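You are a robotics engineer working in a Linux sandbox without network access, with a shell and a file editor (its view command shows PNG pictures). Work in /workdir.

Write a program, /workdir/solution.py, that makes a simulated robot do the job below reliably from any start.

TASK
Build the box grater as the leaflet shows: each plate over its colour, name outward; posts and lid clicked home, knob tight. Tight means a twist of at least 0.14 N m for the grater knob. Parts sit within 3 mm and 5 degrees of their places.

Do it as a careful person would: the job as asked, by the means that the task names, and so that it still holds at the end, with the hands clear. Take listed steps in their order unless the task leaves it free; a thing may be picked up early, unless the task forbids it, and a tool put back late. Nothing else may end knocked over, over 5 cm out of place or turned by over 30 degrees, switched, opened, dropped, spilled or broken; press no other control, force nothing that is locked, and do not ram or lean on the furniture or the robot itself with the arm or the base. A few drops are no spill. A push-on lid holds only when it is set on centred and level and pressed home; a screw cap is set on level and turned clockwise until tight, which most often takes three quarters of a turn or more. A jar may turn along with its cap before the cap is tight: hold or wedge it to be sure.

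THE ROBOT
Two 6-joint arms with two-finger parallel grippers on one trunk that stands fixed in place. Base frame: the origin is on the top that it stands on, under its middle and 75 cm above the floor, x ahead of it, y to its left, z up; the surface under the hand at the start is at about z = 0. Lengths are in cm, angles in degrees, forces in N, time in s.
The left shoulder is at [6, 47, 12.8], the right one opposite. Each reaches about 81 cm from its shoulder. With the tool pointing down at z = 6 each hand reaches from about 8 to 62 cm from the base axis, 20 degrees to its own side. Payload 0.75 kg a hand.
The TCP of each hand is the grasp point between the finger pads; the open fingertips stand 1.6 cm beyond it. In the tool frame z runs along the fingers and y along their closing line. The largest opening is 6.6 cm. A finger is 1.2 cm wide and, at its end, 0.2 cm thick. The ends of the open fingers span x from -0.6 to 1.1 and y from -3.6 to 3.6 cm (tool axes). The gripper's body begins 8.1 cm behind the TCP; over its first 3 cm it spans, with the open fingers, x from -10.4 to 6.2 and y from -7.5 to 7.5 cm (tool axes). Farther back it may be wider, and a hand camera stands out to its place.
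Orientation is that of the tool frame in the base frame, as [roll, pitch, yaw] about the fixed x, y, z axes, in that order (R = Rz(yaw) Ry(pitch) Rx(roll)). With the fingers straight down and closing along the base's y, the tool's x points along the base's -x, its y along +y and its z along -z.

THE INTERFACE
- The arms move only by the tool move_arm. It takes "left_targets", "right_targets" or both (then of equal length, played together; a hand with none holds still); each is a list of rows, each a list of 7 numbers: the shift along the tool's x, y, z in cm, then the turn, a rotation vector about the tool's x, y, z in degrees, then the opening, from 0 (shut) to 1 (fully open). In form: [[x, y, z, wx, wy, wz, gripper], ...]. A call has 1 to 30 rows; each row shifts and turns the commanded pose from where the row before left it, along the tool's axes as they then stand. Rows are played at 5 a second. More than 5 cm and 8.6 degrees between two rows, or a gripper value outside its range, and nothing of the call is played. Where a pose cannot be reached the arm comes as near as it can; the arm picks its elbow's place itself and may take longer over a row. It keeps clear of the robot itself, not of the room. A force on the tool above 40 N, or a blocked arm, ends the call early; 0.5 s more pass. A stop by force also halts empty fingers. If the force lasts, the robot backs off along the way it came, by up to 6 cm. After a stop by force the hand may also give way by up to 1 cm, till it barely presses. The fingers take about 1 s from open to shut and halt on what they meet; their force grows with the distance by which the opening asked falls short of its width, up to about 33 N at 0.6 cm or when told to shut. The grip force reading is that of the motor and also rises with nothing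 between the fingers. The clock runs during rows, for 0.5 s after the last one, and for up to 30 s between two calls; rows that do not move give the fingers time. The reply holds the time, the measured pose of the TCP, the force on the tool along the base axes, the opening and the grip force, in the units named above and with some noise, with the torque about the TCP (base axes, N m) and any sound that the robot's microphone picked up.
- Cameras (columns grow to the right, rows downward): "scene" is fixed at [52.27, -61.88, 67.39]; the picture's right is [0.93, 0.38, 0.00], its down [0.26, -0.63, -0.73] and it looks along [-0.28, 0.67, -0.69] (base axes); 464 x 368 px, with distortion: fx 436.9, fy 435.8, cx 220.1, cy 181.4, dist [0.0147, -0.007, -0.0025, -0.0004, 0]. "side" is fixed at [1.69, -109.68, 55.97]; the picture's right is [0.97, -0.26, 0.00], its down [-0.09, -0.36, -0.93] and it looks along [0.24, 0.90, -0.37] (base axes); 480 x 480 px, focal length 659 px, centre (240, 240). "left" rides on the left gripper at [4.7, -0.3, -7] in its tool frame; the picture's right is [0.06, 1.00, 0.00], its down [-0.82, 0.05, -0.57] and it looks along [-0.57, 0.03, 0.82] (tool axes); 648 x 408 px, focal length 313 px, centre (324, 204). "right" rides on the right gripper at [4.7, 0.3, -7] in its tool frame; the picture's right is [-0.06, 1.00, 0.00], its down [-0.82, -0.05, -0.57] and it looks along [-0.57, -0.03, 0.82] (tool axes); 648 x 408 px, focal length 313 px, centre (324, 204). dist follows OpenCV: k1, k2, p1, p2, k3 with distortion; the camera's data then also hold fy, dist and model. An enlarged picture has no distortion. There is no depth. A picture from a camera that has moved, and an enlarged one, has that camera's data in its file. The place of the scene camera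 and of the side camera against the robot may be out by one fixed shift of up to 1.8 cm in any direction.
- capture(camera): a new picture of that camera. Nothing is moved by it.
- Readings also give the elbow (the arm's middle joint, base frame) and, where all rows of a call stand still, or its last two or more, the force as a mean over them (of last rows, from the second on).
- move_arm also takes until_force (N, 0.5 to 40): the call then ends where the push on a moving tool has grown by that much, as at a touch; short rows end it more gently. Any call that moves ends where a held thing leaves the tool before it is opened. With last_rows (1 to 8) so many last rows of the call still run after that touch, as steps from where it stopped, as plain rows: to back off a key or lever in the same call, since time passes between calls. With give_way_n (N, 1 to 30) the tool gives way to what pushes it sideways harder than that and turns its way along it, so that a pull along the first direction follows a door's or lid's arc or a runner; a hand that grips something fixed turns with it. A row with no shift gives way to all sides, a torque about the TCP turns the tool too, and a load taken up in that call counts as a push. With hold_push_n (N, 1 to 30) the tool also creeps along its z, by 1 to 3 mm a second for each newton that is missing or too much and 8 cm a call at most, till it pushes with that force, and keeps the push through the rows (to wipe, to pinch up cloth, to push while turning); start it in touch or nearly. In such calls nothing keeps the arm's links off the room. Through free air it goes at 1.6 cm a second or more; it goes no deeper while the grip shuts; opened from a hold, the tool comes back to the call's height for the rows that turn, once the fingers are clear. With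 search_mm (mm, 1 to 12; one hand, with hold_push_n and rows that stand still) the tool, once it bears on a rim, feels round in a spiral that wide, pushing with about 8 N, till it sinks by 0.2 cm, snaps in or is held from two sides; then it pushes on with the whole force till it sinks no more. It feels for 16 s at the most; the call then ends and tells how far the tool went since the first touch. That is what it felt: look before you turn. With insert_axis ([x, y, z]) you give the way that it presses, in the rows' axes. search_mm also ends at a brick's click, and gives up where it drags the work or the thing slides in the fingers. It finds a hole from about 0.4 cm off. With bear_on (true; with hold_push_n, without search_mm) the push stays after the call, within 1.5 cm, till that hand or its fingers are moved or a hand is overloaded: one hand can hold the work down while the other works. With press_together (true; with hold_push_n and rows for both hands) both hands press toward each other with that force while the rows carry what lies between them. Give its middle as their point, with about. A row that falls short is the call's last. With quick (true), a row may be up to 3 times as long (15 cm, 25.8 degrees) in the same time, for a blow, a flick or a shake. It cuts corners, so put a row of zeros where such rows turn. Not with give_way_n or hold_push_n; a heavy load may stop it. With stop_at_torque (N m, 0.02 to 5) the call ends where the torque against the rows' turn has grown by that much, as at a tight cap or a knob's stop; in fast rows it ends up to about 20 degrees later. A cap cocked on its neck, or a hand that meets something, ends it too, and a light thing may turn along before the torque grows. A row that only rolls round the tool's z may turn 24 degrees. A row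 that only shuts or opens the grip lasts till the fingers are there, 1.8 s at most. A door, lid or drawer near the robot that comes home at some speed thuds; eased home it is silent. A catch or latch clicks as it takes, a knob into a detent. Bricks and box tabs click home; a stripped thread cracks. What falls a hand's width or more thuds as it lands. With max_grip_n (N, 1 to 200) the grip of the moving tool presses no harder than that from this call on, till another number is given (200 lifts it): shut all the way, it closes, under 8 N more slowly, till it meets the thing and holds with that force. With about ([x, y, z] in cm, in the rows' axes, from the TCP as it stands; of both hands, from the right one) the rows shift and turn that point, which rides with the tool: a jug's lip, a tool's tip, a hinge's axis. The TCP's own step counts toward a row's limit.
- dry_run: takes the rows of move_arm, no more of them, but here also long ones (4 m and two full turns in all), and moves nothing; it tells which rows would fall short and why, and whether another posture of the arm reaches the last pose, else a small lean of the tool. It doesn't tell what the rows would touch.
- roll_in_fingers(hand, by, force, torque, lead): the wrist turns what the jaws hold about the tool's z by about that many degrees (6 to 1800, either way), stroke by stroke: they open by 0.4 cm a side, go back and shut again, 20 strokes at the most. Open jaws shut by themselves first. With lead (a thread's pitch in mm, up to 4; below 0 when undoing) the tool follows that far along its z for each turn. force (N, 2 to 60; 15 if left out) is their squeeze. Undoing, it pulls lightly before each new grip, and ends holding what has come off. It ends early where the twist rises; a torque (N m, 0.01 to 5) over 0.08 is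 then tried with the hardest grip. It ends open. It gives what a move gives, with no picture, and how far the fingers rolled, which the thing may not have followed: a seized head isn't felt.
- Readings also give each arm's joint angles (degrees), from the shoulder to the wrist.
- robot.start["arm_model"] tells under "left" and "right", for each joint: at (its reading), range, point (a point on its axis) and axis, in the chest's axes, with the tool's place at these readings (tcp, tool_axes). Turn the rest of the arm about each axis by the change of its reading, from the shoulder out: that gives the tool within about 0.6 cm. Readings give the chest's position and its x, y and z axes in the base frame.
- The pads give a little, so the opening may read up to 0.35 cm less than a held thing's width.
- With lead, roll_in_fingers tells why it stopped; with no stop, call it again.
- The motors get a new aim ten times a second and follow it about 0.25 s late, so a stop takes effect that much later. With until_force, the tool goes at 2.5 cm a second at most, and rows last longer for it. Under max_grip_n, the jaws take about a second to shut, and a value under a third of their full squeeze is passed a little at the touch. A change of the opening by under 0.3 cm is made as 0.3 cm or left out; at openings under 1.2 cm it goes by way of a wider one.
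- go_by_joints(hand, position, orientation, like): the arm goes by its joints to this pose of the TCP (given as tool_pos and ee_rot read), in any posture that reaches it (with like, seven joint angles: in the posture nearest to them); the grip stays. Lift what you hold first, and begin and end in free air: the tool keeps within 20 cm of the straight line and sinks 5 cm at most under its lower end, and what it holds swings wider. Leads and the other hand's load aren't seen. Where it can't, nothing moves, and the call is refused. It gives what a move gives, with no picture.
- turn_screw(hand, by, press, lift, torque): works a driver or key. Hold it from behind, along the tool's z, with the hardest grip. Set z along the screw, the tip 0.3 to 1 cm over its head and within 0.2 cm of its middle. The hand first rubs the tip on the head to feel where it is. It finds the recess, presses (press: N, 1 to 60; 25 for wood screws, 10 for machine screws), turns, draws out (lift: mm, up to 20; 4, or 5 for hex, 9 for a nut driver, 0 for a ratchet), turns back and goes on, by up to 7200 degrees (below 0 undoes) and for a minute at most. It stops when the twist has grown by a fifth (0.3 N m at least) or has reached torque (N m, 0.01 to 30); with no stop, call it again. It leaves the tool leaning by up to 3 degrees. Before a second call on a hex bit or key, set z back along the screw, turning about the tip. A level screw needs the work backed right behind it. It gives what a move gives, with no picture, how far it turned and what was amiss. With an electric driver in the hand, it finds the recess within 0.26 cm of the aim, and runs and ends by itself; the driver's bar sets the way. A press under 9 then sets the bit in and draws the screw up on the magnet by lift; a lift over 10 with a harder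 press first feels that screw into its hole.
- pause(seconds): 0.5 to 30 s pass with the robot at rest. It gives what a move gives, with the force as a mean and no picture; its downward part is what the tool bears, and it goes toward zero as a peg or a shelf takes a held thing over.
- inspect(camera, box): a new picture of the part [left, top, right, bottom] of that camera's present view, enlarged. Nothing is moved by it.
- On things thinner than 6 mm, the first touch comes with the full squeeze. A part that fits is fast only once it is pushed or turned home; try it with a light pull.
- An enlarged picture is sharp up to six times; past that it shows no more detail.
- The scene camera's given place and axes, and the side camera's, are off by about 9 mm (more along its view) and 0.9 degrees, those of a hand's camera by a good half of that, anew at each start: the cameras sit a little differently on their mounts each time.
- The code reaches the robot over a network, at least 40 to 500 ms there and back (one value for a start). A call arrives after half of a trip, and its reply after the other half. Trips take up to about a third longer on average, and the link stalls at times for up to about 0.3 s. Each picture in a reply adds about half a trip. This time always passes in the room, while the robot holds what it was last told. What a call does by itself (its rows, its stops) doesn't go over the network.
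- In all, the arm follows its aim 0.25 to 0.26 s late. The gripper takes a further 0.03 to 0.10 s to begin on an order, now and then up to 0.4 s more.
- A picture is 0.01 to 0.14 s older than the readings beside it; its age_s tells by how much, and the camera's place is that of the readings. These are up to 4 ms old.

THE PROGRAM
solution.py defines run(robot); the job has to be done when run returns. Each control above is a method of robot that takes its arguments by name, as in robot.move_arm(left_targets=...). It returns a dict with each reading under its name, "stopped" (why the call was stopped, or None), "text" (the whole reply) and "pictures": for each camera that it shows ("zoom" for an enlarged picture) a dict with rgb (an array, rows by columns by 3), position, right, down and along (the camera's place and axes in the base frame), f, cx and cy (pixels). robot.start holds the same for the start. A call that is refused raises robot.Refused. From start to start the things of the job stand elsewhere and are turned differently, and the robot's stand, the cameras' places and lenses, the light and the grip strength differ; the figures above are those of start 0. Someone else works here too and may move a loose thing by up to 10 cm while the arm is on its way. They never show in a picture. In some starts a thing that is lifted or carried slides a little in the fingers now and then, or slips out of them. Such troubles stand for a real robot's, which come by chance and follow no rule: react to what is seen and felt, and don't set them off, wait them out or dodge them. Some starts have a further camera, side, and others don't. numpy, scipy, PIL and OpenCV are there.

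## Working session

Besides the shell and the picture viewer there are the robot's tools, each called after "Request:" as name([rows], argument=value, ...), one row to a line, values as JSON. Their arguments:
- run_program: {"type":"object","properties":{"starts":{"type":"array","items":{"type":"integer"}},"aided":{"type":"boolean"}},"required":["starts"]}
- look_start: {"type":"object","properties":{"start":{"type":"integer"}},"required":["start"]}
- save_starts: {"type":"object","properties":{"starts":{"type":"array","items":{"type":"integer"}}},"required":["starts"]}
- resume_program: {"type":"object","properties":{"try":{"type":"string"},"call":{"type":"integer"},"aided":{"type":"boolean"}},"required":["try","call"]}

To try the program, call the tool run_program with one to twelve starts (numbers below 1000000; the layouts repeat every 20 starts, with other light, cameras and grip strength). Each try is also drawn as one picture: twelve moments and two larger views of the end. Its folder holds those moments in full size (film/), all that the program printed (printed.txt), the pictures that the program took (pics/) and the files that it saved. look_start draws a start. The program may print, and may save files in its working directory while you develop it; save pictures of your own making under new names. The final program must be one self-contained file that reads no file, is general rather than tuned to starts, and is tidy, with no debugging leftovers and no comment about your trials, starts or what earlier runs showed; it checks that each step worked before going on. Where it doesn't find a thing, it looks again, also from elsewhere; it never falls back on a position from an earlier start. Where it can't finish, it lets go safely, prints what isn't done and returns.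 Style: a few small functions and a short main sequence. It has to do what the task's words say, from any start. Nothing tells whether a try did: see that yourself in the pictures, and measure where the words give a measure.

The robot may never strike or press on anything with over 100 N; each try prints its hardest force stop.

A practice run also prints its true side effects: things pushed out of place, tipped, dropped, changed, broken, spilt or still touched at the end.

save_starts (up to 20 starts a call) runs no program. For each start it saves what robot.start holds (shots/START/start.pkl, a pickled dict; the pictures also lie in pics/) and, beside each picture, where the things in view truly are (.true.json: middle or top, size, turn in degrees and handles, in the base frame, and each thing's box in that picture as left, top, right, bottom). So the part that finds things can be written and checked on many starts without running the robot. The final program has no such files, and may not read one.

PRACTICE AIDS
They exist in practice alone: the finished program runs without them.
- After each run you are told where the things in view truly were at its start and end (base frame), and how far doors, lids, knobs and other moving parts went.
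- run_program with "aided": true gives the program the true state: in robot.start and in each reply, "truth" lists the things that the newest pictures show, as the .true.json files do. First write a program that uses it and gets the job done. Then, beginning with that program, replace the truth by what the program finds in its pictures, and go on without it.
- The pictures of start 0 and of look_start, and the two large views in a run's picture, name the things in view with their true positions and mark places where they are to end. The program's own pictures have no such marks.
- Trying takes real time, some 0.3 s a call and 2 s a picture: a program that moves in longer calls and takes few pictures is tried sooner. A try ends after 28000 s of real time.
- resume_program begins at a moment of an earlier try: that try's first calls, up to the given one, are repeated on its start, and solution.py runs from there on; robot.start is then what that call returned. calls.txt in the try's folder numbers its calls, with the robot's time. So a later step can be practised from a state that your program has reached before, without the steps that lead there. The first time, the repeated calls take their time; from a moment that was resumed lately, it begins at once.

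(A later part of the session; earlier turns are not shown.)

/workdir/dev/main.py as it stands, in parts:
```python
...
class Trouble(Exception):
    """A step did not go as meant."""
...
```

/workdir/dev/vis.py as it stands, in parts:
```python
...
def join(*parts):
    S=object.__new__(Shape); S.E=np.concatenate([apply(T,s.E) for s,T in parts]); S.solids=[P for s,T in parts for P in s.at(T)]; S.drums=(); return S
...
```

Request:
run_program(starts=[153,157,159,162,164,174,176,178,192,195,200,206])

```text
start 153: the program ran to its end; ended at 1230 s after 515 calls; force stops 0; side effects: none; picture: runs/063_start153/film.png
truly, at the start (base frame, cm): grater base middle [26.2, -0.8, 1.5], turned -91.0 degrees; coarse grating plate middle [33.6, -20.8, 7.3], turned -91.0 degrees; medium grating plate middle [21.6, -20.6, 7.3], turned -91.0 degrees; fine grating plate middle [39.6, -20.9, 7.3], turned -91.0 degrees; zest grating plate middle [27.6, -20.7, 7.3], turned -91.0 degrees; grooved post middle [38.0, 27.1, 8.8], turned -90.0 degrees; grooved post middle [38.0, 22.1, 8.8], turned -90.0 degrees; grooved post middle [38.0, 17.1, 8.8], turned -90.0 degrees; grooved post middle [38.0, 12.1, 8.8], turned -90.0 degrees; grater lid middle [24.5, 15.6, 3.0], turned -90.0 degrees; grater knob middle [30.6, 38.8, 1.9], turned 17.0 degrees; grater frame board middle [29.5, 19.6, 1.4], turned -90.0 degrees; grater plate board middle [30.8, -24.7, 1.4], turned -91.0 degrees; grater leaflet middle [55.8, 3.0, 13.3], turned -90.0 degrees; checked towel middle [59.1, 45.4, 1.9], its own corners [[55.2, 55.6, 0.1], [49.9, 46.1, 0.1], [66.9, 40.1, 1.0], [67.2, 43.5, 0.1]], 22% lying open
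truly, at the end (base frame, cm): grater base middle [27.7, -3.3, 1.5], turned -71.0 degrees; coarse grating plate middle [23.5, -4.8, 9.5], turned -70.0 degrees; medium grating plate middle [29.3, -7.5, 9.5], turned 20.0 degrees; fine grating plate middle [31.9, -1.9, 9.5], turned 110.0 degrees; zest grating plate middle [26.3, 1.0, 9.5], turned -160.0 degrees; grooved post middle [25.0, -9.1, 9.4], turned -71.0 degrees; grooved post middle [33.5, -6.1, 9.4], turned -70.0 degrees; grooved post middle [22.0, -0.6, 9.4], turned -70.0 degrees; grooved post middle [30.5, 2.4, 9.4], turned -161.0 degrees; grater lid middle [27.7, -3.3, 18.8], turned 19.0 degrees; grater knob middle [27.7, -3.3, 21.7], turned -111.0 degrees; grater plate board middle [30.8, -24.7, 1.4], turned -91.0 degrees; grater frame board middle [29.5, 19.6, 1.4], turned -90.0 degrees; checked towel middle [59.1, 45.4, 1.9], its own corners [[55.2, 55.6, 0.1], [49.9, 46.1, 0.1], [66.9, 40.1, 1.0], [67.2, 43.5, 0.1]], 22% lying open; grater leaflet middle [55.8, 3.0, 13.3], turned -90.0 degrees
[363 805s] TROUBLE install knob Trouble('the knob is not where it was')
The grater is built.
[515 1230s] END real 2081 cpu 146

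start 157: the program ran to its end; ended at 1042 s after 449 calls; force stops 0; side effects: none; picture: runs/063_start157/film.png
truly, at the start (base frame, cm): grater base middle [26.0, -2.0, 1.5], turned -90.0 degrees; coarse grating plate middle [34.3, -21.0, 7.3], turned -92.0 degrees; medium grating plate middle [22.3, -20.6, 7.3], turned -92.0 degrees; fine grating plate middle [40.3, -21.3, 7.3], turned -92.0 degrees; zest grating plate middle [28.3, -20.8, 7.3], turned -92.0 degrees; grooved post middle [38.0, 27.1, 8.8], turned -90.0 degrees; grooved post middle [38.0, 22.1, 8.8], turned -90.0 degrees; grooved post middle [38.0, 17.1, 8.8], turned -90.0 degrees; grooved post middle [38.0, 12.1, 8.8], turned -90.0 degrees; grater lid middle [25.7, 19.0, 3.0], turned -14.0 degrees; grater knob middle [19.3, 36.0, 1.9], turned 111.0 degrees; grater frame board middle [29.5, 19.6, 1.4], turned -90.0 degrees; grater plate board middle [31.4, -24.9, 1.4], turned -92.0 degrees; grater leaflet middle [56.9, -1.7, 13.3], turned -90.0 degrees; checked towel middle [59.1, 45.4, 1.9], its own corners [[55.2, 55.6, 0.1], [49.8, 46.1, 0.1], [66.9, 40.1, 1.0], [67.2, 43.5, 0.1]], 22% lying open
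truly, at the end (base frame, cm): grater base middle [26.9, -3.3, 1.5], turned -68.0 degrees; medium grating plate middle [28.5, -7.5, 9.5], turned 21.0 degrees; fine grating plate middle [31.0, -1.7, 9.5], turned 112.0 degrees; zest grating plate middle [25.2, 0.9, 9.5], turned -158.0 degrees; grooved post middle [24.3, -9.2, 9.4], turned -68.0 degrees; grooved post middle [32.7, -5.8, 9.4], turned -68.0 degrees; grooved post middle [21.0, -0.8, 9.4], turned -68.0 degrees; grooved post middle [29.4, 2.5, 9.4], turned -158.0 degrees; grater lid middle [26.9, -3.3, 18.8], turned 21.0 degrees; grater knob middle [26.9, -3.3, 21.7], turned -49.0 degrees; grater plate board middle [31.4, -24.9, 1.4], turned -92.0 degrees; grater frame board middle [29.3, 19.6, 1.4], turned -90.0 degrees; checked towel middle [59.1, 45.4, 1.9], its own corners [[55.2, 55.6, 0.1], [49.8, 46.1, 0.1], [66.9, 40.1, 1.0], [67.2, 43.5, 0.1]], 22% lying open; grater leaflet middle [56.9, -1.7, 13.3], turned -90.0 degrees
[253 595s] TROUBLE install yellow plate Trouble('the plate sticks')
[331 764s] TROUBLE install knob Trouble('the knob is not where it was')
The grater is built.
[449 1042s] END real 1862 cpu 85

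start 159: the program ran to its end; ended at 928 s after 420 calls; force stops 0; side effects: none; picture: runs/063_start159/film.png
truly, at the start (base frame, cm): grater base middle [31.0, -2.0, 1.5], turned -90.0 degrees; coarse grating plate middle [38.7, -20.4, 7.3], turned -92.0 degrees; medium grating plate middle [26.7, -19.9, 7.3], turned -92.0 degrees; fine grating plate middle [44.7, -20.6, 7.3], turned -92.0 degrees; zest grating plate middle [32.7, -20.1, 7.3], turned -92.0 degrees; grooved post middle [43.0, 27.1, 8.8], turned -90.0 degrees; grooved post middle [43.0, 22.1, 8.8], turned -90.0 degrees; grooved post middle [43.0, 17.1, 8.8], turned -90.0 degrees; grooved post middle [43.0, 12.1, 8.8], turned -90.0 degrees; grater lid middle [29.6, 20.7, 3.0], turned 113.0 degrees; grater knob middle [41.9, 39.2, 1.9], turned 23.0 degrees; grater plate board middle [35.8, -24.3, 1.4], turned -92.0 degrees; grater frame board middle [34.5, 19.6, 1.4], turned -90.0 degrees; grater leaflet middle [61.7, 5.0, 13.3], turned -92.0 degrees
truly, at the end (base frame, cm): grater base middle [28.4, -4.4, 1.5], turned -86.0 degrees; coarse grating plate middle [24.0, -4.7, 9.5], turned -86.0 degrees; medium grating plate middle [28.8, -8.9, 9.5], turned 4.0 degrees; fine grating plate middle [32.9, -4.0, 9.5], turned 94.0 degrees; zest grating plate middle [28.2, 0.1, 9.5], turned -176.0 degrees; grooved post middle [24.2, -9.2, 9.4], turned -86.0 degrees; grooved post middle [33.2, -8.6, 9.4], turned -86.0 degrees; grooved post middle [23.6, -0.2, 9.4], turned -86.0 degrees; grooved post middle [32.6, 0.4, 9.4], turned -86.0 degrees; grater lid middle [28.4, -4.4, 18.8], turned -176.0 degrees; grater knob middle [28.4, -4.4, 21.7], turned -169.0 degrees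; grater plate board middle [35.8, -24.3, 1.4], turned -92.0 degrees; grater frame board middle [34.5, 19.6, 1.4], turned -90.0 degrees
The grater is built.
[420 928s] END real 1628 cpu 65

start 162: the program ran to its end; ended at 1022 s after 418 calls; force stops 0; side effects: none; picture: runs/063_start162/film.png
truly, at the start (base frame, cm): grater base middle [26.0, -7.0, 1.5], turned -90.0 degrees; coarse grating plate middle [32.6, -26.5, 7.3], turned -87.0 degrees; medium grating plate middle [20.6, -27.2, 7.3], turned -87.0 degrees; fine grating plate middle [38.5, -26.2, 7.3], turned -87.0 degrees; zest grating plate middle [26.6, -26.8, 7.3], turned -87.0 degrees; grooved post middle [38.0, 22.1, 8.8], turned -90.0 degrees; grooved post middle [38.0, 17.1, 8.8], turned -90.0 degrees; grooved post middle [38.0, 12.1, 8.8], turned -90.0 degrees; grooved post middle [38.0, 7.1, 8.8], turned -90.0 degrees; grater lid middle [24.5, 10.6, 3.0], turned -90.0 degrees; grater knob middle [11.6, 32.8, 1.9], turned -150.0 degrees; grater frame board middle [29.5, 14.6, 1.4], turned -90.0 degrees; grater plate board middle [30.1, -30.6, 1.4], turned -87.0 degrees; grater leaflet middle [56.5, -4.1, 13.3], turned -89.0 degrees; checked towel middle [59.1, 40.4, 1.9], its own corners [[55.2, 50.6, 0.1], [49.8, 41.1, 0.1], [66.9, 35.1, 1.0], [67.2, 38.5, 0.1]], 22% lying open
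truly, at the end (base frame, cm): grater base middle [25.3, -8.8, 1.5], turned -89.0 degrees; coarse grating plate middle [20.8, -8.8, 9.5], turned -90.0 degrees; medium grating plate middle [25.3, -13.2, 9.5], turned 1.0 degrees; fine grating plate middle [29.7, -8.8, 9.5], turned 91.0 degrees; zest grating plate middle [25.2, -4.2, 9.5], turned -179.0 degrees; grooved post middle [20.8, -13.3, 9.4], turned -89.0 degrees; grooved post middle [29.8, -13.2, 9.4], turned -89.0 degrees; grooved post middle [20.7, -4.3, 9.4], turned -89.0 degrees; grooved post middle [29.7, -4.2, 9.4], turned -90.0 degrees; grater lid middle [25.3, -8.8, 18.8], turned 1.0 degrees; grater knob middle [25.3, -8.8, 21.7], turned -104.0 degrees; grater plate board middle [30.1, -30.6, 1.4], turned -87.0 degrees; grater frame board middle [29.5, 14.6, 1.4], turned -90.0 degrees; checked towel middle [59.1, 40.4, 1.9], its own corners [[55.2, 50.6, 0.1], [49.8, 41.1, 0.1], [66.9, 35.1, 1.0], [67.2, 38.5, 0.1]], 22% lying open; grater leaflet middle [56.5, -4.1, 13.3], turned -89.0 degrees
The grater is built.
[418 1022s] END real 1764 cpu 66

start 164: the program ran to its end; ended at 964 s after 458 calls; force stops 0; side effects: none; picture: runs/063_start164/film.png
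truly, at the start (base frame, cm): grater base middle [31.8, -5.8, 1.5], turned -88.0 degrees; coarse grating plate middle [37.9, -26.2, 7.3], turned -93.0 degrees; medium grating plate middle [25.9, -25.6, 7.3], turned -93.0 degrees; fine grating plate middle [43.9, -26.5, 7.3], turned -93.0 degrees; zest grating plate middle [31.9, -25.9, 7.3], turned -93.0 degrees; grooved post middle [42.7, 22.2, 8.8], turned -89.0 degrees; grooved post middle [42.7, 17.2, 8.8], turned -89.0 degrees; grooved post middle [42.8, 12.2, 8.8], turned -89.0 degrees; grooved post middle [42.8, 7.2, 8.8], turned -89.0 degrees; grater lid middle [29.3, 10.6, 3.0], turned -89.0 degrees; grater knob middle [40.4, 34.8, 1.9], turned 104.0 degrees; grater frame board middle [34.3, 14.6, 1.4], turned -89.0 degrees; grater plate board middle [35.0, -30.1, 1.4], turned -93.0 degrees; grater leaflet middle [61.7, -10.7, 13.3], turned -92.0 degrees
truly, at the end (base frame, cm): grater base middle [32.0, -5.9, 1.5], turned -76.0 degrees; coarse grating plate middle [27.7, -7.1, 9.5], turned -76.0 degrees; medium grating plate middle [33.2, -10.3, 9.5], turned 14.0 degrees; fine grating plate middle [36.3, -4.8, 9.5], turned 104.0 degrees; zest grating plate middle [30.8, -1.6, 9.5], turned -166.0 degrees; grooved post middle [28.7, -11.4, 9.4], turned -76.0 degrees; grooved post middle [37.5, -9.2, 9.4], turned -77.0 degrees; grooved post middle [26.5, -2.7, 9.4], turned -75.0 degrees; grooved post middle [35.3, -0.4, 9.4], turned -75.0 degrees; grater lid middle [32.0, -5.9, 18.8], turned 14.0 degrees; grater knob middle [32.0, -5.9, 21.7], turned -151.0 degrees; grater plate board middle [35.0, -30.1, 1.4], turned -93.0 degrees; grater frame board middle [34.3, 14.6, 1.4], turned -89.0 degrees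; grater leaflet middle [61.7, -10.7, 13.3], turned -92.0 degrees; checked towel middle [64.1, 40.4, 1.9], its own corners [[60.2, 50.6, 0.1], [54.9, 41.1, 0.1], [71.9, 35.1, 1.0], [72.2, 38.5, 0.1]], 22% lying open
[112 255s] TROUBLE install post Trouble('the post is not over its place')
The grater is built.
[458 964s] END real 1689 cpu 69

start 174: the program ran to its end; ended at 870 s after 404 calls; force stops 0; side effects: none; picture: runs/063_start174/film.png
truly, at the start (base frame, cm): grater base middle [26.7, -11.5, 1.5], turned -86.0 degrees; coarse grating plate middle [33.5, -30.9, 7.3], turned -90.0 degrees; medium grating plate middle [21.5, -30.9, 7.3], turned -90.0 degrees; fine grating plate middle [39.5, -31.0, 7.3], turned -90.0 degrees; zest grating plate middle [27.5, -30.9, 7.3], turned -90.0 degrees; grooved post middle [39.0, 17.6, 8.8], turned -87.0 degrees; grooved post middle [39.2, 12.6, 8.8], turned -87.0 degrees; grooved post middle [39.5, 7.6, 8.8], turned -87.0 degrees; grooved post middle [39.7, 2.6, 8.8], turned -87.0 degrees; grater lid middle [21.4, 6.7, 3.0], turned -170.0 degrees; grater knob middle [30.1, 29.7, 1.9], turned -163.0 degrees; grater frame board middle [30.8, 9.6, 1.4], turned -87.0 degrees; grater plate board middle [30.8, -34.9, 1.4], turned -90.0 degrees; grater leaflet middle [57.0, -11.6, 13.3], turned -91.0 degrees; checked towel middle [59.1, 35.4, 1.9], its own corners [[55.2, 45.6, 0.1], [49.9, 36.1, 0.1], [66.9, 30.1, 1.0], [67.2, 33.5, 0.1]], 22% lying open
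truly, at the end (base frame, cm): grater base middle [26.7, -11.4, 1.5], turned -93.0 degrees; coarse grating plate middle [22.1, -11.1, 9.5], turned -93.0 degrees; medium grating plate middle [26.4, -15.8, 9.5], turned -3.0 degrees; fine grating plate middle [31.1, -11.6, 9.5], turned 88.0 degrees; zest grating plate middle [26.8, -6.8, 9.5], turned 177.0 degrees; grooved post middle [21.9, -15.6, 9.4], turned -93.0 degrees; grooved post middle [30.9, -16.1, 9.4], turned -93.0 degrees; grooved post middle [22.4, -6.6, 9.4], turned -92.0 degrees; grooved post middle [31.4, -7.1, 9.4], turned -93.0 degrees; grater lid middle [26.7, -11.4, 18.8], turned -93.0 degrees; grater knob middle [26.7, -11.4, 21.7], turned 101.0 degrees; grater plate board middle [30.8, -34.9, 1.4], turned -90.0 degrees; grater frame board middle [30.8, 9.6, 1.4], turned -87.0 degrees; grater leaflet middle [57.0, -11.6, 13.3], turned -91.0 degrees; checked towel middle [59.1, 35.4, 1.9], its own corners [[55.2, 45.6, 0.1], [49.9, 36.1, 0.1], [66.9, 30.1, 1.0], [67.2, 33.5, 0.1]], 22% lying open
The grater is built.
[404 870s] END real 1642 cpu 61

start 176: the program ran to its end; ended at 839 s after 397 calls; force stops 0; side effects: none; picture: runs/063_start176/film.png
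truly, at the start (base frame, cm): grater base middle [26.0, -12.0, 1.5], turned -90.0 degrees; coarse grating plate middle [33.0, -31.2, 7.3], turned -88.0 degrees; medium grating plate middle [21.1, -31.7, 7.3], turned -88.0 degrees; fine grating plate middle [39.0, -30.9, 7.3], turned -88.0 degrees; zest grating plate middle [27.1, -31.4, 7.3], turned -88.0 degrees; grooved post middle [37.3, 16.3, 8.8], turned -92.0 degrees; grooved post middle [37.2, 11.3, 8.8], turned -92.0 degrees; grooved post middle [37.0, 6.3, 8.8], turned -92.0 degrees; grooved post middle [36.8, 1.3, 8.8], turned -92.0 degrees; grater lid middle [23.4, 5.3, 3.0], turned -92.0 degrees; grater knob middle [18.9, 27.5, 1.9], turned -25.0 degrees; grater frame board middle [28.6, 9.1, 1.4], turned -92.0 degrees; grater plate board middle [30.5, -35.3, 1.4], turned -88.0 degrees; grater leaflet middle [55.1, -18.1, 13.3], turned -90.0 degrees; checked towel middle [59.1, 35.4, 1.9], its own corners [[55.2, 45.6, 0.1], [49.9, 36.1, 0.1], [66.9, 30.1, 1.0], [67.2, 33.5, 0.1]], 22% lying open
truly, at the end (base frame, cm): grater base middle [25.7, -11.8, 1.5], turned -97.0 degrees; coarse grating plate middle [21.2, -11.3, 9.5], turned -97.0 degrees; medium grating plate middle [25.1, -16.3, 9.5], turned -6.0 degrees; fine grating plate middle [30.1, -12.4, 9.5], turned 83.0 degrees; zest grating plate middle [26.3, -7.4, 9.5], turned 173.0 degrees; grooved post middle [20.6, -15.7, 9.4], turned -97.0 degrees; grooved post middle [29.6, -16.8, 9.4], turned -97.0 degrees; grooved post middle [21.8, -6.8, 9.4], turned -97.0 degrees; grooved post middle [30.7, -7.9, 9.4], turned -97.0 degrees; grater lid middle [25.7, -11.8, 18.8], turned -97.0 degrees; grater knob middle [25.7, -11.8, 21.7], turned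 27.0 degrees; grater plate board middle [30.5, -35.3, 1.4], turned -88.0 degrees; grater leaflet middle [55.1, -18.1, 13.3], turned -90.0 degrees; grater frame board middle [28.6, 9.1, 1.4], turned -92.0 degrees; checked towel middle [59.1, 35.4, 1.9], its own corners [[55.2, 45.6, 0.1], [49.9, 36.1, 0.1], [66.9, 30.1, 1.0], [67.2, 33.5, 0.1]], 22% lying open
The grater is built.
[397 839s] END real 1509 cpu 57

start 178: the program ran to its end; ended at 971 s after 429 calls; force stops 0; side effects: none; picture: runs/063_start178/film.png
truly, at the start (base frame, cm): grater base middle [31.0, -12.0, 1.5], turned -90.0 degrees; coarse grating plate middle [37.5, -30.1, 7.3], turned -88.0 degrees; medium grating plate middle [25.5, -30.6, 7.3], turned -88.0 degrees; fine grating plate middle [43.5, -29.9, 7.3], turned -88.0 degrees; zest grating plate middle [31.5, -30.3, 7.3], turned -88.0 degrees; grooved post middle [43.0, 17.1, 8.8], turned -90.0 degrees; grooved post middle [43.0, 12.1, 8.8], turned -90.0 degrees; grooved post middle [43.0, 7.1, 8.8], turned -90.0 degrees; grooved post middle [43.0, 2.1, 8.8], turned -90.0 degrees; grater lid middle [20.3, 7.1, 2.8], turned -80.0 degrees; grater knob middle [39.8, 24.8, 1.9], turned 96.0 degrees; grater frame board middle [34.5, 9.6, 1.4], turned -90.0 degrees; grater plate board middle [34.9, -34.2, 1.4], turned -88.0 degrees; grater leaflet middle [61.5, -20.5, 13.3], turned -91.0 degrees
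truly, at the end (base frame, cm): grater base middle [30.9, -11.8, 1.5], turned -94.0 degrees; coarse grating plate middle [26.4, -11.4, 9.5], turned -93.0 degrees; medium grating plate middle [30.7, -16.3, 9.5], turned -3.0 degrees; fine grating plate middle [35.4, -12.0, 9.5], turned 87.0 degrees; zest grating plate middle [31.2, -7.2, 9.5], turned 177.0 degrees; grooved post middle [26.1, -16.0, 9.4], turned -94.0 degrees; grooved post middle [35.1, -16.6, 9.4], turned -94.0 degrees; grooved post middle [26.7, -7.0, 9.4], turned -93.0 degrees; grooved post middle [35.7, -7.6, 9.4], turned -95.0 degrees; grater lid middle [30.9, -11.8, 18.8], turned -4.0 degrees; grater knob middle [30.9, -11.8, 21.7], turned 79.0 degrees; grater plate board middle [34.9, -34.2, 1.4], turned -88.0 degrees; grater leaflet middle [61.5, -20.5, 13.3], turned -91.0 degrees; grater frame board middle [34.5, 9.6, 1.4], turned -90.0 degrees; checked towel middle [64.1, 35.4, 1.9], its own corners [[60.2, 45.6, 0.1], [54.8, 36.1, 0.1], [71.9, 30.1, 1.0], [72.2, 33.5, 0.1]], 22% lying open
[267 600s] TROUBLE install lid Trouble('stopped in row 6 (left hand): the held thing left the tool; the commanded pose is now the measured one')
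[336 768s] TROUBLE install knob Trouble('the knob does not go in')
The grater is built.
[429 971s] END real 1779 cpu 84

start 192: the program ran to its end; ended at 866 s after 425 calls; force stops 0; side effects: none; picture: runs/063_start192/film.png
truly, at the start (base frame, cm): grater base middle [33.3, -6.3, 1.5], turned -89.0 degrees; coarse grating plate middle [37.6, -25.6, 7.3], turned -89.0 degrees; medium grating plate middle [25.6, -25.8, 7.3], turned -89.0 degrees; fine grating plate middle [43.6, -25.5, 7.3], turned -89.0 degrees; zest grating plate middle [31.6, -25.7, 7.3], turned -89.0 degrees; grooved post middle [43.0, 22.1, 8.8], turned -90.0 degrees; grooved post middle [43.0, 17.1, 8.8], turned -90.0 degrees; grooved post middle [43.0, 12.1, 8.8], turned -90.0 degrees; grooved post middle [43.0, 7.1, 8.8], turned -90.0 degrees; grater lid middle [32.6, 11.7, 3.0], turned 170.0 degrees; grater knob middle [31.1, 25.8, 2.7], turned -151.0 degrees; grater frame board middle [34.5, 14.6, 1.4], turned -90.0 degrees; grater plate board middle [35.0, -29.6, 1.4], turned -89.0 degrees; grater leaflet middle [60.3, -1.5, 13.3], turned -92.0 degrees
truly, at the end (base frame, cm): grater base middle [32.5, -7.6, 1.5], turned -92.0 degrees; coarse grating plate middle [28.0, -7.4, 9.5], turned -92.0 degrees; medium grating plate middle [32.4, -12.1, 9.5], turned -2.0 degrees; fine grating plate middle [37.0, -7.7, 9.5], turned 88.0 degrees; zest grating plate middle [32.6, -3.1, 9.5], turned 178.0 degrees; grooved post middle [27.8, -11.9, 9.4], turned -92.0 degrees; grooved post middle [36.8, -12.2, 9.4], turned -92.0 degrees; grooved post middle [28.1, -2.9, 9.4], turned -91.0 degrees; grooved post middle [37.1, -3.2, 9.4], turned -92.0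 degrees; grater lid middle [32.5, -7.6, 18.8], turned 178.0 degrees; grater knob middle [32.5, -7.6, 21.7], turned -94.0 degrees; grater plate board middle [35.0, -29.6, 1.4], turned -89.0 degrees; grater frame board middle [34.5, 14.6, 1.4], turned -90.0 degrees; checked towel middle [64.1, 40.4, 1.9], its own corners [[60.2, 50.6, 0.1], [54.8, 41.1, 0.1], [71.9, 35.1, 1.0], [72.2, 38.5, 0.1]], 22% lying open
[302 623s] TROUBLE install lid Trouble('the lid is not over its place')
The grater is built.
[425 866s] END real 1640 cpu 64

start 195: the program ran to its end; ended at 898 s after 398 calls; force stops 0; side effects: none; picture: runs/063_start195/film.png
truly, at the start (base frame, cm): grater base middle [31.0, -7.0, 1.5], turned -90.0 degrees; coarse grating plate middle [38.3, -26.5, 7.3], turned -88.0 degrees; medium grating plate middle [26.3, -26.9, 7.3], turned -88.0 degrees; fine grating plate middle [44.3, -26.2, 7.3], turned -88.0 degrees; zest grating plate middle [32.3, -26.7, 7.3], turned -88.0 degrees; grooved post middle [43.0, 22.1, 8.8], turned -90.0 degrees; grooved post middle [43.0, 17.1, 8.8], turned -90.0 degrees; grooved post middle [43.0, 12.1, 8.8], turned -90.0 degrees; grooved post middle [43.0, 7.1, 8.8], turned -90.0 degrees; grater lid middle [29.5, 10.6, 3.0], turned -90.0 degrees; grater knob middle [28.1, 33.3, 1.9], turned 111.0 degrees; grater frame board middle [34.5, 14.6, 1.4], turned -90.0 degrees; grater plate board middle [35.7, -30.6, 1.4], turned -88.0 degrees; grater leaflet middle [62.0, -4.6, 13.3], turned -87.0 degrees
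truly, at the end (base frame, cm): grater base middle [30.7, -6.8, 1.5], turned -95.0 degrees; coarse grating plate middle [26.2, -6.4, 9.5], turned -94.0 degrees; medium grating plate middle [30.3, -11.3, 9.5], turned -5.0 degrees; fine grating plate middle [35.1, -7.2, 9.5], turned 85.0 degrees; zest grating plate middle [31.1, -2.2, 9.5], turned 175.0 degrees; grooved post middle [25.8, -10.8, 9.4], turned -95.0 degrees; grooved post middle [34.7, -11.6, 9.4], turned -95.0 degrees; grooved post middle [26.6, -1.9, 9.4], turned -95.0 degrees; grooved post middle [35.5, -2.7, 9.4], turned -95.0 degrees; grater lid middle [30.7, -6.8, 18.8], turned -5.0 degrees; grater knob middle [30.7, -6.8, 21.7], turned 150.0 degrees; grater plate board middle [35.7, -30.6, 1.4], turned -88.0 degrees; grater frame board middle [34.5, 14.6, 1.4], turned -90.0 degrees; checked towel middle [64.1, 40.4, 1.9], its own corners [[60.2, 50.6, 0.1], [54.9, 41.1, 0.1], [71.9, 35.1, 1.0], [72.2, 38.5, 0.1]], 22% lying open; grater leaflet middle [62.0, -4.6, 13.3], turned -87.0 degrees
The grater is built.
[398 897s] END real 1650 cpu 62

start 200: the program ran to its end; ended at 928 s after 420 calls; force stops 0; side effects: none; picture: runs/063_start200/film.png
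truly, at the start (base frame, cm): grater base middle [31.0, -12.0, 1.5], turned -90.0 degrees; coarse grating plate middle [37.2, -29.6, 7.3], turned -90.0 degrees; medium grating plate middle [25.2, -29.6, 7.3], turned -90.0 degrees; fine grating plate middle [43.2, -29.6, 7.3], turned -90.0 degrees; zest grating plate middle [31.2, -29.6, 7.3], turned -90.0 degrees; grooved post middle [43.6, 16.3, 8.8], turned -89.0 degrees; grooved post middle [43.7, 11.3, 8.8], turned -89.0 degrees; grooved post middle [43.8, 6.3, 8.8], turned -89.0 degrees; grooved post middle [43.9, 1.3, 8.8], turned -89.0 degrees; grater lid middle [31.6, 9.8, 3.0], turned -3.0 degrees; grater knob middle [35.6, 26.7, 1.9], turned 64.0 degrees; grater frame board middle [35.2, 8.6, 1.4], turned -89.0 degrees; grater plate board middle [34.5, -33.6, 1.4], turned -90.0 degrees; grater leaflet middle [61.0, -13.2, 13.3], turned -91.0 degrees; checked towel middle [64.1, 35.4, 1.9], its own corners [[60.2, 45.6, 0.1], [54.9, 36.1, 0.1], [71.9, 30.1, 1.0], [72.2, 33.5, 0.1]], 22% lying open
truly, at the end (base frame, cm): grater base middle [31.0, -11.7, 1.5], turned -91.0 degrees; coarse grating plate middle [26.5, -11.6, 9.5], turned -91.0 degrees; medium grating plate middle [30.9, -16.3, 9.5], turned -1.0 degrees; fine grating plate middle [35.5, -11.8, 9.5], turned 89.0 degrees; zest grating plate middle [31.2, -7.3, 9.5], turned 179.0 degrees; grooved post middle [35.4, -16.3, 9.4], turned -91.0 degrees; grooved post middle [26.7, -7.1, 9.4], turned -91.0 degrees; grooved post middle [35.7, -7.3, 9.4], turned -91.0 degrees; grater lid middle [31.0, -11.7, 18.8], turned 89.0 degrees; grater knob middle [31.0, -11.7, 21.7], turned 123.0 degrees; grater plate board middle [34.5, -33.6, 1.4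], turned -90.0 degrees; grater frame board middle [35.2, 8.6, 1.4], turned -89.0 degrees; grater leaflet middle [61.0, -13.2, 13.3], turned -91.0 degrees; checked towel middle [64.1, 35.4, 1.9], its own corners [[60.2, 45.6, 0.1], [54.9, 36.1, 0.1], [71.9, 30.1, 1.0], [72.2, 33.5, 0.1]], 22% lying open
[322 716s] TROUBLE install knob Trouble('the knob does not go in')
The grater is built.
[420 928s] END real 1651 cpu 61

start 206: the program ran to its end; ended at 966 s after 435 calls; force stops 0; side effects: none; picture: runs/063_start206/film.png
truly, at the start (base frame, cm): grater base middle [33.4, -6.2, 1.5], turned -89.0 degrees; coarse grating plate middle [37.2, -24.6, 7.3], turned -90.0 degrees; medium grating plate middle [25.2, -24.6, 7.3], turned -90.0 degrees; fine grating plate middle [43.2, -24.6, 7.3], turned -90.0 degrees; zest grating plate middle [31.2, -24.6, 7.3], turned -90.0 degrees; grooved post middle [43.5, 22.5, 8.8], turned -90.0 degrees; grooved post middle [43.6, 17.5, 8.8], turned -90.0 degrees; grooved post middle [43.6, 12.5, 8.8], turned -90.0 degrees; grooved post middle [43.6, 7.5, 8.8], turned -90.0 degrees; grater lid middle [30.1, 10.9, 3.0], turned -90.0 degrees; grater knob middle [37.6, 26.3, 2.7], turned -7.0 degrees; grater frame board middle [35.1, 14.9, 1.4], turned -90.0 degrees; grater plate board middle [34.5, -28.6, 1.4], turned -90.0 degrees; grater leaflet middle [63.1, -3.8, 13.3], turned -90.0 degrees
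truly, at the end (base frame, cm): grater base middle [31.3, -7.4, 1.5], turned -93.0 degrees; coarse grating plate middle [26.7, -7.2, 9.5], turned -93.0 degrees; medium grating plate middle [31.1, -11.9, 9.5], turned -3.0 degrees; fine grating plate middle [35.8, -7.6, 9.5], turned 87.0 degrees; zest grating plate middle [31.5, -3.0, 9.5], turned 177.0 degrees; grooved post middle [26.6, -11.7, 9.4], turned -93.0 degrees; grooved post middle [35.6, -12.1, 9.4], turned -93.0 degrees; grooved post middle [27.0, -2.7, 9.4], turned -92.0 degrees; grooved post middle [36.0, -3.1, 9.4], turned -93.0 degrees; grater lid middle [31.3, -7.4, 18.8], turned -3.0 degrees; grater knob middle [31.3, -7.4, 21.7], turned -127.0 degrees; grater plate board middle [34.5, -28.6, 1.4], turned -90.0 degrees; grater frame board middle [35.1, 14.9, 1.4], turned -90.0 degrees; checked towel middle [64.1, 40.4, 1.9], its own corners [[60.2, 50.6, 0.1], [54.8, 41.1, 0.1], [71.9, 35.1, 1.0], [72.2, 38.5, 0.1]], 22% lying open
The grater is built.
[435 966s] END real 1688 cpu 64
```

```bash
cd /workdir; awk '/STEP 13/,0' runs/063_start153/log.txt | grep -v "roll\|guide" | cut -c1-200 | head -70
```

```text
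[324 731s] STEP 13 install knob
[324 731s]  take knob left z [-0.62 -0.35 -0.7 ] x [ 0.61  0.35 -0.71]
[327 739s]   fit confirm knob [71] [ 0.26 -0.1  -0.24 -0.24 -0.66  0.  ] 0.96 48 at [31.5  38.8   0.13]
[330 745s]   gap 4.6 grip 33.0
[334 755s]   fit measure knob [72] [-0.12 -0.11 -0.06  0.14  0.15 -0.  ] 1.0 48 at [27.97 -3.62 23.85]
[334 755s]   held [-0.07  0.05  0.15  0.14 -0.06 -0.14]
[337 762s]   fit watch grater [73] [ 0.05 -0.09 -0.1  -0.49 -0.18 -0.23] 0.88 64 at [27.83 -3.66 -0.1 ]
[339 765s]   fit watch grater [74] [-0.05 -0.12 -0.07 -0.48  0.15 -0.2 ] 0.84 64 at [27.75 -3.72 -0.07]
[339 765s]   fit align knob [73, 74] [-0.3  -0.33  0.08  0.44 -0.69  0.01] 0.88 104 at [27.96 -3.94 21.9 ]
[339 765s]   fit align knob [73, 74] [-0.29 -0.31  0.07  0.22 -0.75  0.01] 0.87 106 at [27.94 -3.93 21.89]
[339 765s]   fit align knob [73, 74] [  0.38   0.05   0.04   7.99 -13.65   0.06] 0.88 101 at [27.97 -3.96 21.91]
[339 765s]   fit align knob [73, 74] [-0.98 -0.72  0.33 -6.92 12.31 -0.05] 0.87 101 at [27.96 -3.95 21.91]
[339 765s]   fit align knob [73, 74] [ 0.25  0.32 -0.43  0.66 -0.54 -0.01] 0.66 131 at [28.03 -4.98 21.73]
[339 765s]   fit align knob [73, 74] [-1.12 -0.67  0.45  1.4  -3.11  0.02] 0.54 92 at [27.62 -3.37 21.93]
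[339 765s]   held [-0.39  0.14  0.28  0.02  0.81 -0.03]
[344 777s]   push [-0.15 -0.11  0.5  -0.5   0.73  0.08] 0.0 z 20.75
[354 793s]   push [-0.24 -0.08  0.48 -0.28  0.62 -0.05] 0.0 z 20.73
[358 799s]   push [-0.07 -0.5   0.47 -0.61  0.79  0.54] 0.0 z 20.72
[359 800s]   push [-0.05 -0.51  0.57 -0.61  0.79  0.54] -4.0 z 20.72
[363 805s]   fit confirm knob [75] [ 1.36 -0.34  0.21 -0.8   0.21  0.  ] 0.47 32 at [28.88 -2.5  20.92]
[363 805s] TROUBLE install knob Trouble('the knob is not where it was')
[368 816s]   fallen knob [76, 77] [27.83 -3.66 21.7 ] -> [38.83  8.9   1.37] z [0.01 0.03 1.  ] 0.0 7.6
[373 836s]   fallen knob [78, 79] [19.   0.   1.9] -> [ 20.8  -11.73   4.11] z [-0.02  0.76 -0.65] 0.0 7.7
[377 852s]   fallen knob [80, 81] [41.   0.   1.9] -> [ 50.43 -16.31   5.37] z [-0.83 -0.28  0.49] -0.0 8.3
[382 873s]   fallen knob [82, 83] [ 19.  -22.    1.9] -> [23.28 -3.67  5.62] z [0.93 0.37 0.07] 0.0 7.6
[386 891s]   fallen knob [84, 85] [ 41.  -22.    1.9] -> [34.76 -4.73 -0.09] z [-0.17 -0.86  0.48] 0.0 8.2
[391 911s]   fallen knob [86, 87] [19.  22.   1.9] -> [30.2   4.55  2.61] z [-0.24  0.82  0.52] 0.0 8.4
[395 929s]   fallen knob [88, 89] [41.  22.   1.9] -> [55.75 38.57  2.83] z [0.83 0.1  0.55] 6.1 8.4
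[399 946s]   fallen knob [90, 91] [55.75 38.57  2.83] -> [54.44 47.42  2.05] z [ 0.81 -0.09  0.58] 6.9 6.6
[404 965s]   fallen knob [92, 93] [ 19.  -44.    1.9] -> [ 35.69 -40.9    1.93] z [-0.01 -0.03  1.  ] 24.6 7.2
[408 980s]   fallen knob [94, 95] [ 35.69 -40.9    1.93] -> [ 35.69 -40.95   1.89] z [-0.   -0.02  1.  ] 25.8 5.7
[408 980s]  take knob right z [-0.15 -0.68 -0.72] x [ 0.15  0.71 -0.69]
[411 994s]   fit confirm knob [96] [-0.05  0.17  0.08 -1.03 -0.12 -0.  ] 0.98 48 at [ 35.68 -40.73   0.1 ]
[414 1000s]   gap 4.62 grip 33.0
[418 1013s]   fit measure knob [97] [ 0.2  -0.18  0.02 -0.54  0.06  0.  ] 1.0 50 at [27.61 -3.5  24.01]
[418 1013s]   held [-0.12  0.2   0.09  0.04 -0.54 -0.05]
[421 1020s]   fit watch grater [98] [ 0.19  0.07  0.02  0.16 -0.23 -0.12] 0.97 68 at [27.99 -3.52  0.02]
[423 1026s]   fit watch grater [99] [ 0.26  0.07 -0.01  0.18  0.23 -0.2 ] 0.94 65 at [28.05 -3.5  -0.01]
[423 1026s]   fit align knob [98, 99] [-0.16 -0.35  0.1   0.71  0.38 -0.01] 0.91 98 at [27.59 -3.34 22.19]
[423 1026s]   fit align knob [98, 99] [-0.16 -0.35  0.1   0.76  0.42 -0.02] 0.91 98 at [27.6  -3.34 22.19]
[423 1026s]   fit align knob [98, 99] [-0.16  0.41  0.06 15.7   0.43  0.06] 0.91 98 at [27.6  -3.34 22.19]
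[423 1026s]   fit align knob [98, 99] [ -0.16  -1.07   0.34 -14.23   0.45  -0.09] 0.92 98 at [27.6  -3.34 22.19]
[423 1026s]   fit align knob [98, 99] [ 0.18 -1.56 -0.82  0.09 -0.43  0.02] 0.54 129 at [26.27 -0.78 22.65]
[423 1026s]   fit align knob [98, 99] [ 0.16 -0.39 -0.11  6.65 -2.71  0.05] 0.51 77 at [27.85 -4.93 22.1 ]
[423 1026s]   held [-0.35 -0.14  0.2   0.28  0.71 -0.26]
[427 1035s]   push [-0.09 -0.16  0.43 -0.66  0.2  -0.12] 0.0 z 20.68
[428 1037s]   push [-0.09 -0.17  0.52 -0.76  0.27 -0.19] -4.0 z 20.67
[432 1042s]   fit confirm knob [100] [-0.04  0.42 -0.05  0.62 -0.45  0.  ] 0.98 50 at [28.19 -3.72 20.61]
[432 1042s]   poke left [26.42  0.7  17.95] z [ 0.16 -0.93 -0.34]
[440 1067s]   fit confirm knob [101] [-0.04 -0.36  0.06  0.1  -0.02 -0.  ] 0.95 42 at [28.11 -3.37 20.67]
[451 1091s]   fit confirm knob [102] [-0.05  0.04 -0.24  0.05  0.07  0.  ] 0.95 41 at [28.17 -3.38 20.43]
[462 1115s]   fit confirm knob [103] [-0.03  0.02 -0.12  0.03  0.07 -0.  ] 0.88 42 at [28.2  -3.39 20.32]
[473 1138s]   fit confirm knob [104] [-0.04 -0.02 -0.1   0.03  0.03 -0.  ] 0.9 42 at [28.23 -3.35 20.21]
[481 1156s]   fit confirm knob [105] [ 0.01  0.01 -0.13  0.03  0.01  0.  ] 0.9 42 at [28.22 -3.37 20.09]
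[490 1177s]   fit confirm knob [106] [-0.19  0.04 -0.12  0.02  0.02 -0.  ] 0.93 41 at [28.41 -3.34 19.97]
[499 1197s]   fit confirm knob [107] [-0.06  0.01 -0.1   0.06  0.03  0.  ] 0.93 42 at [28.46 -3.33 19.87]
[503 1206s]    ! ['stopped in row 14 (right hand): the torque grew by the amount asked; the commanded pose is now the measured one']
[513 1219s]   fit confirm knob [108] [ 0.24 -0.02  0.06  0.06  0.04 -0.  ] 0.95 41 at [28.23 -3.39 19.93]
[515 1230s] END real 2081 cpu 146
```

```bash
cd /workdir && awk '/STEP 10/,/STEP 11/' runs/063_start157/log.txt | cut -c1-200 | head -50;  awk '/STEP 13/,0' runs/063_start157/log.txt | grep -v "roll\|guide" | cut -c1-200 | head -30
```

```text
[228 543s] STEP 10 install yellow plate
[228 543s]  take yellow plate right z [ 0.07  0.43 -0.9 ] x [-0.01 -0.9  -0.43]
[231 549s]   fit confirm plate [57] [ 0.1  -0.04  0.57 -1.46 -0.33 -0.3 ] 1.0 31 at [ 29.55 -20.39   1.41]
[234 554s]   gap 1.09 grip 26.7
[237 562s]   fit measure plate [58] [ 0.35  0.25 -0.25  0.23 -1.18  0.34] 0.85 33 at [25.68  1.11 19.9 ]
[237 562s]   fit measure plate [58] [ 0.21  2.28  1.95  9.39 -0.42  0.3 ] 0.84 31 at [23.86  0.22 22.1 ]
[237 562s]   fit measure plate [58] [ 0.08  0.17 -1.27 -0.17  0.35 -0.59] 0.93 30 at [29.06  2.19 19.26]
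[237 562s]   fit measure plate [58] [-0.25  0.81  0.75  6.76  1.06  0.25] 0.72 25 at [22.71 -0.75 21.52]
[237 562s]   fit measure plate [58] [ 0.43  0.63 -0.22  4.03 -1.05  0.21] 0.88 42 at [31.07  3.41 21.2 ]
[237 562s]   fit measure plate [58] [ 0.3  -1.36  0.71 -6.53 -1.2   0.38] 0.79 24 at [21.78 -0.52 21.75]
[237 562s]   held [ 0.29  0.1   0.14 -1.21  0.23  0.2 ]
[240 569s]   fit watch grater [59] [ 0.03 -0.    0.02  0.03 -0.02 -0.11] 0.93 203 at [27.6  -3.28  0.02]
[242 572s]   fit watch grater [60] [ 0.1   0.05  0.05  0.03  0.07 -0.02] 0.94 177 at [27.65 -3.2   0.05]
[242 572s]   fit align plate [59, 60] [-0.31 -0.2  -0.49  1.76  0.63 -0.09] 0.98 47 at [26.01  0.79 18.08]
[242 572s]   held [-0.31 -0.16  0.71  0.61  1.76 -0.22]
[249 586s]   push [-0.   -0.   -0.06  0.16  0.01 -0.05] 0.0 z 16.54
[250 588s]   push [-0.09 -0.03 -0.07 -0.18  0.04 -0.09] -0.0 z 14.83
[251 590s]   push [-0.02  0.03 -0.01 -0.03 -0.05  0.39] -0.0 z 10.39
[252 593s]   push [-0.11 -0.01  0.09 -0.2  -0.11  0.37] -0.0 z 4.49
[253 595s]   push [ 0.2  -0.33  1.36 -1.4  -0.81  0.33] -2.0 z 4.16
[253 595s] TROUBLE install yellow plate Trouble('the plate sticks')
[255 600s]   fit measure plate [61] [ 0.25  0.58 -0.97  1.95 -0.02 -0.31] 1.0 30 at [25.47  1.14 18.2 ]
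[255 600s]   held [0.57 0.25 0.79 0.13 1.96 0.26]
[258 607s]   fit watch grater [62] [-0.03 -0.02  0.05  0.02 -0.05  0.2 ] 0.92 193 at [27.58 -3.31  0.05]
[260 610s]   fit watch grater [63] [0.09 0.1  0.02 0.07 0.03 0.33] 0.96 183 at [27.65 -3.15  0.02]
[260 610s]   fit align plate [62, 63] [-0.44 -0.38 -0.13 -0.72  0.87 -0.03] 0.98 46 at [26.49  0.52 18.57]
[260 610s]   held [-0.12 -0.23  0.22  0.77 -0.72 -0.4 ]
[265 621s]   push [-0.05 -0.04 -0.16 -0.    0.13  0.08] 0.0 z 16.44
[266 623s]   push [-0.09  0.02 -0.12  0.06  0.09  0.16] -0.0 z 14.78
[267 626s]   push [-0.06 -0.15 -0.13 -0.07  0.05 -0.28] -0.0 z 10.27
[268 628s]   push [-0.07 -0.08 -0.01 -0.13 -0.01 -0.09] -0.0 z 4.39
[269 630s]   push [ 0.02 -0.28  0.22 -0.75 -0.23  0.26] -2.0 z 3.02
[273 635s]   fit confirm plate [64] [ 0.12  0.46  0.11  0.66  0.34 -0.08] 1.0 13 at [25.66  0.92  3.13]
[273 635s] STEP 11 install red plate
[327 750s] STEP 13 install knob
[327 750s]  take knob left z [ 0.    0.69 -0.72] x [ 0.   -0.72 -0.69]
[331 764s]   fit confirm knob [75] [ 0.41  0.16  0.1   1.4  -0.43  0.03] 0.16 50 at [20.58 36.47  0.37]
[331 764s] TROUBLE install knob Trouble('the knob is not where it was')
[336 777s]   fallen knob [76, 77] [20.17 36.35  2.18] -> [28.26 36.15  2.09] z [0.03 0.08 1.  ] 21.9 8.4
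[340 793s]   fallen knob [78, 79] [28.26 36.15  2.09] -> [28.32 36.06  1.92] z [0.01 0.06 1.  ] 23.5 6.7
[340 793s]  take knob left z [ 0.09  0.66 -0.75] x [-0.1  -0.74 -0.66]
[343 808s]   fit confirm knob [80] [-0.11 -0.15  0.06 -2.86  1.85  0.  ] 0.98 49 at [28.36 36.12  0.11]
[346 814s]   gap 4.63 grip 26.3
[350 825s]   fit measure knob [81] [-0.13  0.01 -0.02 -0.32 -0.21 -0.  ] 0.96 54 at [27.63 -3.13 23.81]
[350 825s]   fit measure knob [81] [-0.12  0.01 -0.02 -0.38 -0.32 -0.01] 0.96 54 at [27.64 -3.13 23.81]
[350 825s]   fit measure knob [81] [ 0.27  0.68  0.06 12.6  -7.74 -0.03] 0.96 54 at [27.64 -3.13 23.81]
[350 825s]   fit measure knob [81] [ -0.51  -0.66   0.1  -13.35   7.12   0.01] 0.96 54 at [27.63 -3.13 23.81]
[350 825s]   fit measure knob [81] [ 0.08  0.49 -0.61  2.61 -0.42  0.  ] 0.59 41 at [27.83 -4.46 23.46]
[350 825s]   fit measure knob [81] [-0.59 -0.77 -0.21  1.82 -0.8  -0.01] 0.72 65 at [27.46 -2.32 23.57]
[350 825s]   held [-0.01 -0.13  0.04 -0.24 -0.17  0.25]
[353 832s]   fit watch grater [82] [-0.19 -0.04  0.01 -0.48  0.1   1.01] 0.97 62 at [27.52 -3.31  0.01]
[355 837s]   fit watch grater [83] [-0.23  0.07 -0.03 -0.26  0.38  0.95] 0.99 72 at [27.44 -3.22 -0.03]
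[355 837s]   fit align knob [82, 83] [-0.23 -0.4   0.12  1.25 -0.19 -0.  ] 0.86 101 at [27.93 -3.6  21.93]
[355 837s]   fit align knob [82, 83] [-0.23 -0.4   0.13  1.42 -0.15 -0.01] 0.83 101 at [27.92 -3.6  21.93]
[355 837s]   fit align knob [82, 83] [ 0.15  0.26  0.09 14.32 -7.59 -0.12] 0.85 101 at [27.93 -3.6  21.93]
[355 837s]   fit align knob [82, 83] [ -0.59  -1.03   0.35 -11.69   7.29   0.11] 0.85 101 at [27.93 -3.6  21.93]
[355 837s]   fit align knob [82, 83] [-0.37 -0.7  -0.31 -8.34  1.22  0.07] 0.52 126 at [28.32 -5.44 22.36]
[355 837s]   fit align knob [82, 83] [-0.45 -0.98  0.24 -2.97  2.19  0.05] 0.62 90 at [27.84 -2.67 21.86]
[355 837s]   held [-0.46  0.02  0.28  0.32  1.18 -0.33]
[361 850s]   push [-0.07 -0.19  0.45 -0.94  0.42  0.18] 0.0 z 20.7
[362 851s]   push [-0.05 -0.19  0.55 -0.94  0.42  0.18] -4.0 z 20.7
[366 856s]   fit confirm knob [84] [ 0.32  0.47 -0.05  0.55  0.03  0.  ] 0.98 50 at [27.53 -2.92 20.64]
[366 856s]   poke left [25.84  0.87 17.95] z [ 0.47 -0.81 -0.34]
[375 880s]   fit confirm knob [85] [-0.13 -0.21  0.06 -0.06 -0.03  0.  ] 0.98 42 at [27.58 -3.17 20.71]
```

```bash
cd /workdir && for f in runs/05[2-9]_start*/log.txt runs/06*_start*/log.txt; do awk -v f=$f '/STEP 13/{on=1} on&&/ push|TROUBLE|held \[/{print f": "$0} on&&/fit confirm knob/&&last{print f": "$0} {last=($0~/ push/)}' $f; done | sed 's#runs/##; s#/log.txt##' | grep -v "held" | cut -c1-150 > /tmp/k.txt; wc -l /tmp/k.txt; grep -c "0.0 z" /tmp/k.txt; python3 - <<'EOF'
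import re,collections
d=collections.OrderedDict()
for l in open('/tmp/k.txt'):
    k,r=l.split(': ',1); d.setdefault(k,[]).append(r)
for k,v in d.items():
    s=[]
    for r in v:
        if 'push' in r:
            n=re.findall(r'-?\d+\.\d*',r.split('push')[1]); s.append(('T' if float(n[6])==0 else 'P')+f"({n[0]},{n[1]},{n[7]})")
        elif 'confirm' in r:
            n=re.findall(r'-?\d+\.\d*',r.split(']',2)[2]); s.append(f"C({n[0]},{n[1]},{n[2]};{n[6]};z{n[-1]})")
        else: s.append('!'+r.split('Trouble(')[-1][5:25].strip())
    print(k[:12],' '.join(s))
EOF
```

```text
251 /tmp/k.txt
80
054_start31 !ped on purpose') !knob is not to be fo !oom for the hand') !oom for the hand') !oom for the hand') !oom for the hand') !oom for the hand') !oom for the hand')
055_start31 T(-0.08,-0.05,20.95) T(-0.13,-0.04,20.67) P(-0.2,-0.07,20.66) C(0.3,0.46,-0.04;0.98;z20.62)
055_start34 T(-0.05,-0.16,20.74) T(-0.16,-0.16,20.98) T(0.02,0.01,21.13) !knob does not go in' T(0.06,-0.03,20.58) P(0.1,0.05,20.54) C(-0.25,0.14,0.1;0.95;z20.64)
055_start45 T(-0.,-0.1,20.54) P(-0.,-0.1,20.54) C(-0.,0.41,0.05;1.0;z20.59)
055_start47 T(-0.03,-0.17,20.66) P(-0.03,-0.19,20.67) C(0.34,0.53,-0.02;0.96;z20.64)
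055_start50 T(-0.03,-0.08,20.6) P(-0.04,-0.08,20.6) C(0.49,0.23,0.02;1.0;z20.62)
055_start52 T(-0.12,-0.14,20.63) P(-0.11,-0.14,20.62)
055_start55 T(-0.08,-0.09,20.68) P(-0.13,-0.13,20.67) C(0.38,0.48,0.05;1.0;z20.72)
055_start56 T(-0.06,0.11,20.69) P(-0.03,-0.01,20.65) C(0.58,-0.14,-0.09;1.0;z20.54)
055_start58 T(0.11,-0.09,20.73) P(0.11,-0.1,20.71) C(0.07,0.72,-0.06;0.98;z20.64)
055_start59 T(0.,0.1,20.57) P(-0.01,0.1,20.56) C(0.18,-0.49,0.05;0.96;z20.6)
055_start61 T(0.01,-0.08,20.67) P(0.02,-0.1,20.67) C(-0.15,0.55,-0.03;0.98;z20.63)
055_start63 T(-0.05,-0.08,20.56) P(-0.05,-0.1,20.56)
056_start64 T(0.12,-0.06,20.66) P(0.12,-0.06,20.65) C(-0.4,0.42,-0.06;0.98;z20.58)
056_start65 T(0.06,0.06,20.57) P(0.04,0.08,20.57) C(-0.43,-0.44,0.06;0.94;z20.63)
056_start66 T(0.,0.05,20.67) P(0.08,0.12,20.62) C(-0.34,-0.29,0.05;1.0;z20.66)
056_start67 T(-0.07,-0.13,20.57) P(-0.05,-0.14,20.56) C(0.22,0.43,0.09;0.98;z20.65)
056_start68 T(-0.01,0.06,20.91) T(-0.02,0.03,20.96) T(0.04,0.1,20.64) P(0.02,0.14,20.63) C(-0.36,-0.42,0.02;0.98;z20.65)
056_start69 !knob is not where it T(-0.03,0.02,20.67) P(-0.09,-0.06,20.57) C(0.4,0.19,0.12;0.98;z20.69)
056_start70 T(-0.07,-0.09,20.63) P(-0.12,-0.13,20.61) C(0.42,0.5,0.11;0.94;z20.71)
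056_start71 T(-0.05,0.02,20.99) T(-0.05,0.,21.12) T(-0.11,-0.04,20.88) !knob does not go in' T(-0.17,-0.06,20.69) P(-0.18,-0.06,20.69) C(0.23,0.31,-0.08;1.0;z20.61)
056_start72 T(-0.12,-0.19,20.68) P(-0.1,-0.17,20.69) C(0.46,0.42,-0.05;0.96;z20.62)
056_start73 T(-0.13,-0.06,20.49) P(-0.12,-0.08,20.5) C(0.43,0.27,0.17;0.98;z20.66)
056_start74 T(0.,0.04,20.59) P(-0.06,0.03,20.56) C(-0.09,-0.33,0.1;0.93;z20.66)
056_start75 T(-0.05,-0.22,20.76) T(-0.1,-0.14,21.23) T(-0.08,-0.17,21.25) !knob does not go in' T(-0.08,-0.12,20.54) P(-0.08,-0.12,20.53) C(0.48,0.5,0.04;0.96;z20.57)
057_start0 !ped on purpose') !and can take the kno !and can take the kno !and can take the kno !and can take the kno !and can take the kno !and can take the kno !and can take the kno !and can take the kno !and can take the kno
057_start1 !ped on purpose') !and can take the kno !and can take the kno !and can take the kno !and can take the kno !and can take the kno !and can take the kno !and can take the kno !and can take the kno !and can take the kno
057_start19 !ped on purpose') T(0.03,-0.12,20.64) P(0.06,-0.12,20.64) C(-0.14,0.49,-0.01;0.96;z20.62)
057_start2 T(0.14,-0.22,20.71) P(0.15,-0.23,20.7) C(-0.44,0.31,-0.04;0.96;z20.65)Traceback (most recent call last):
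  File "<stdin>", line 9, in <module>
IndexError: list index out of range
```

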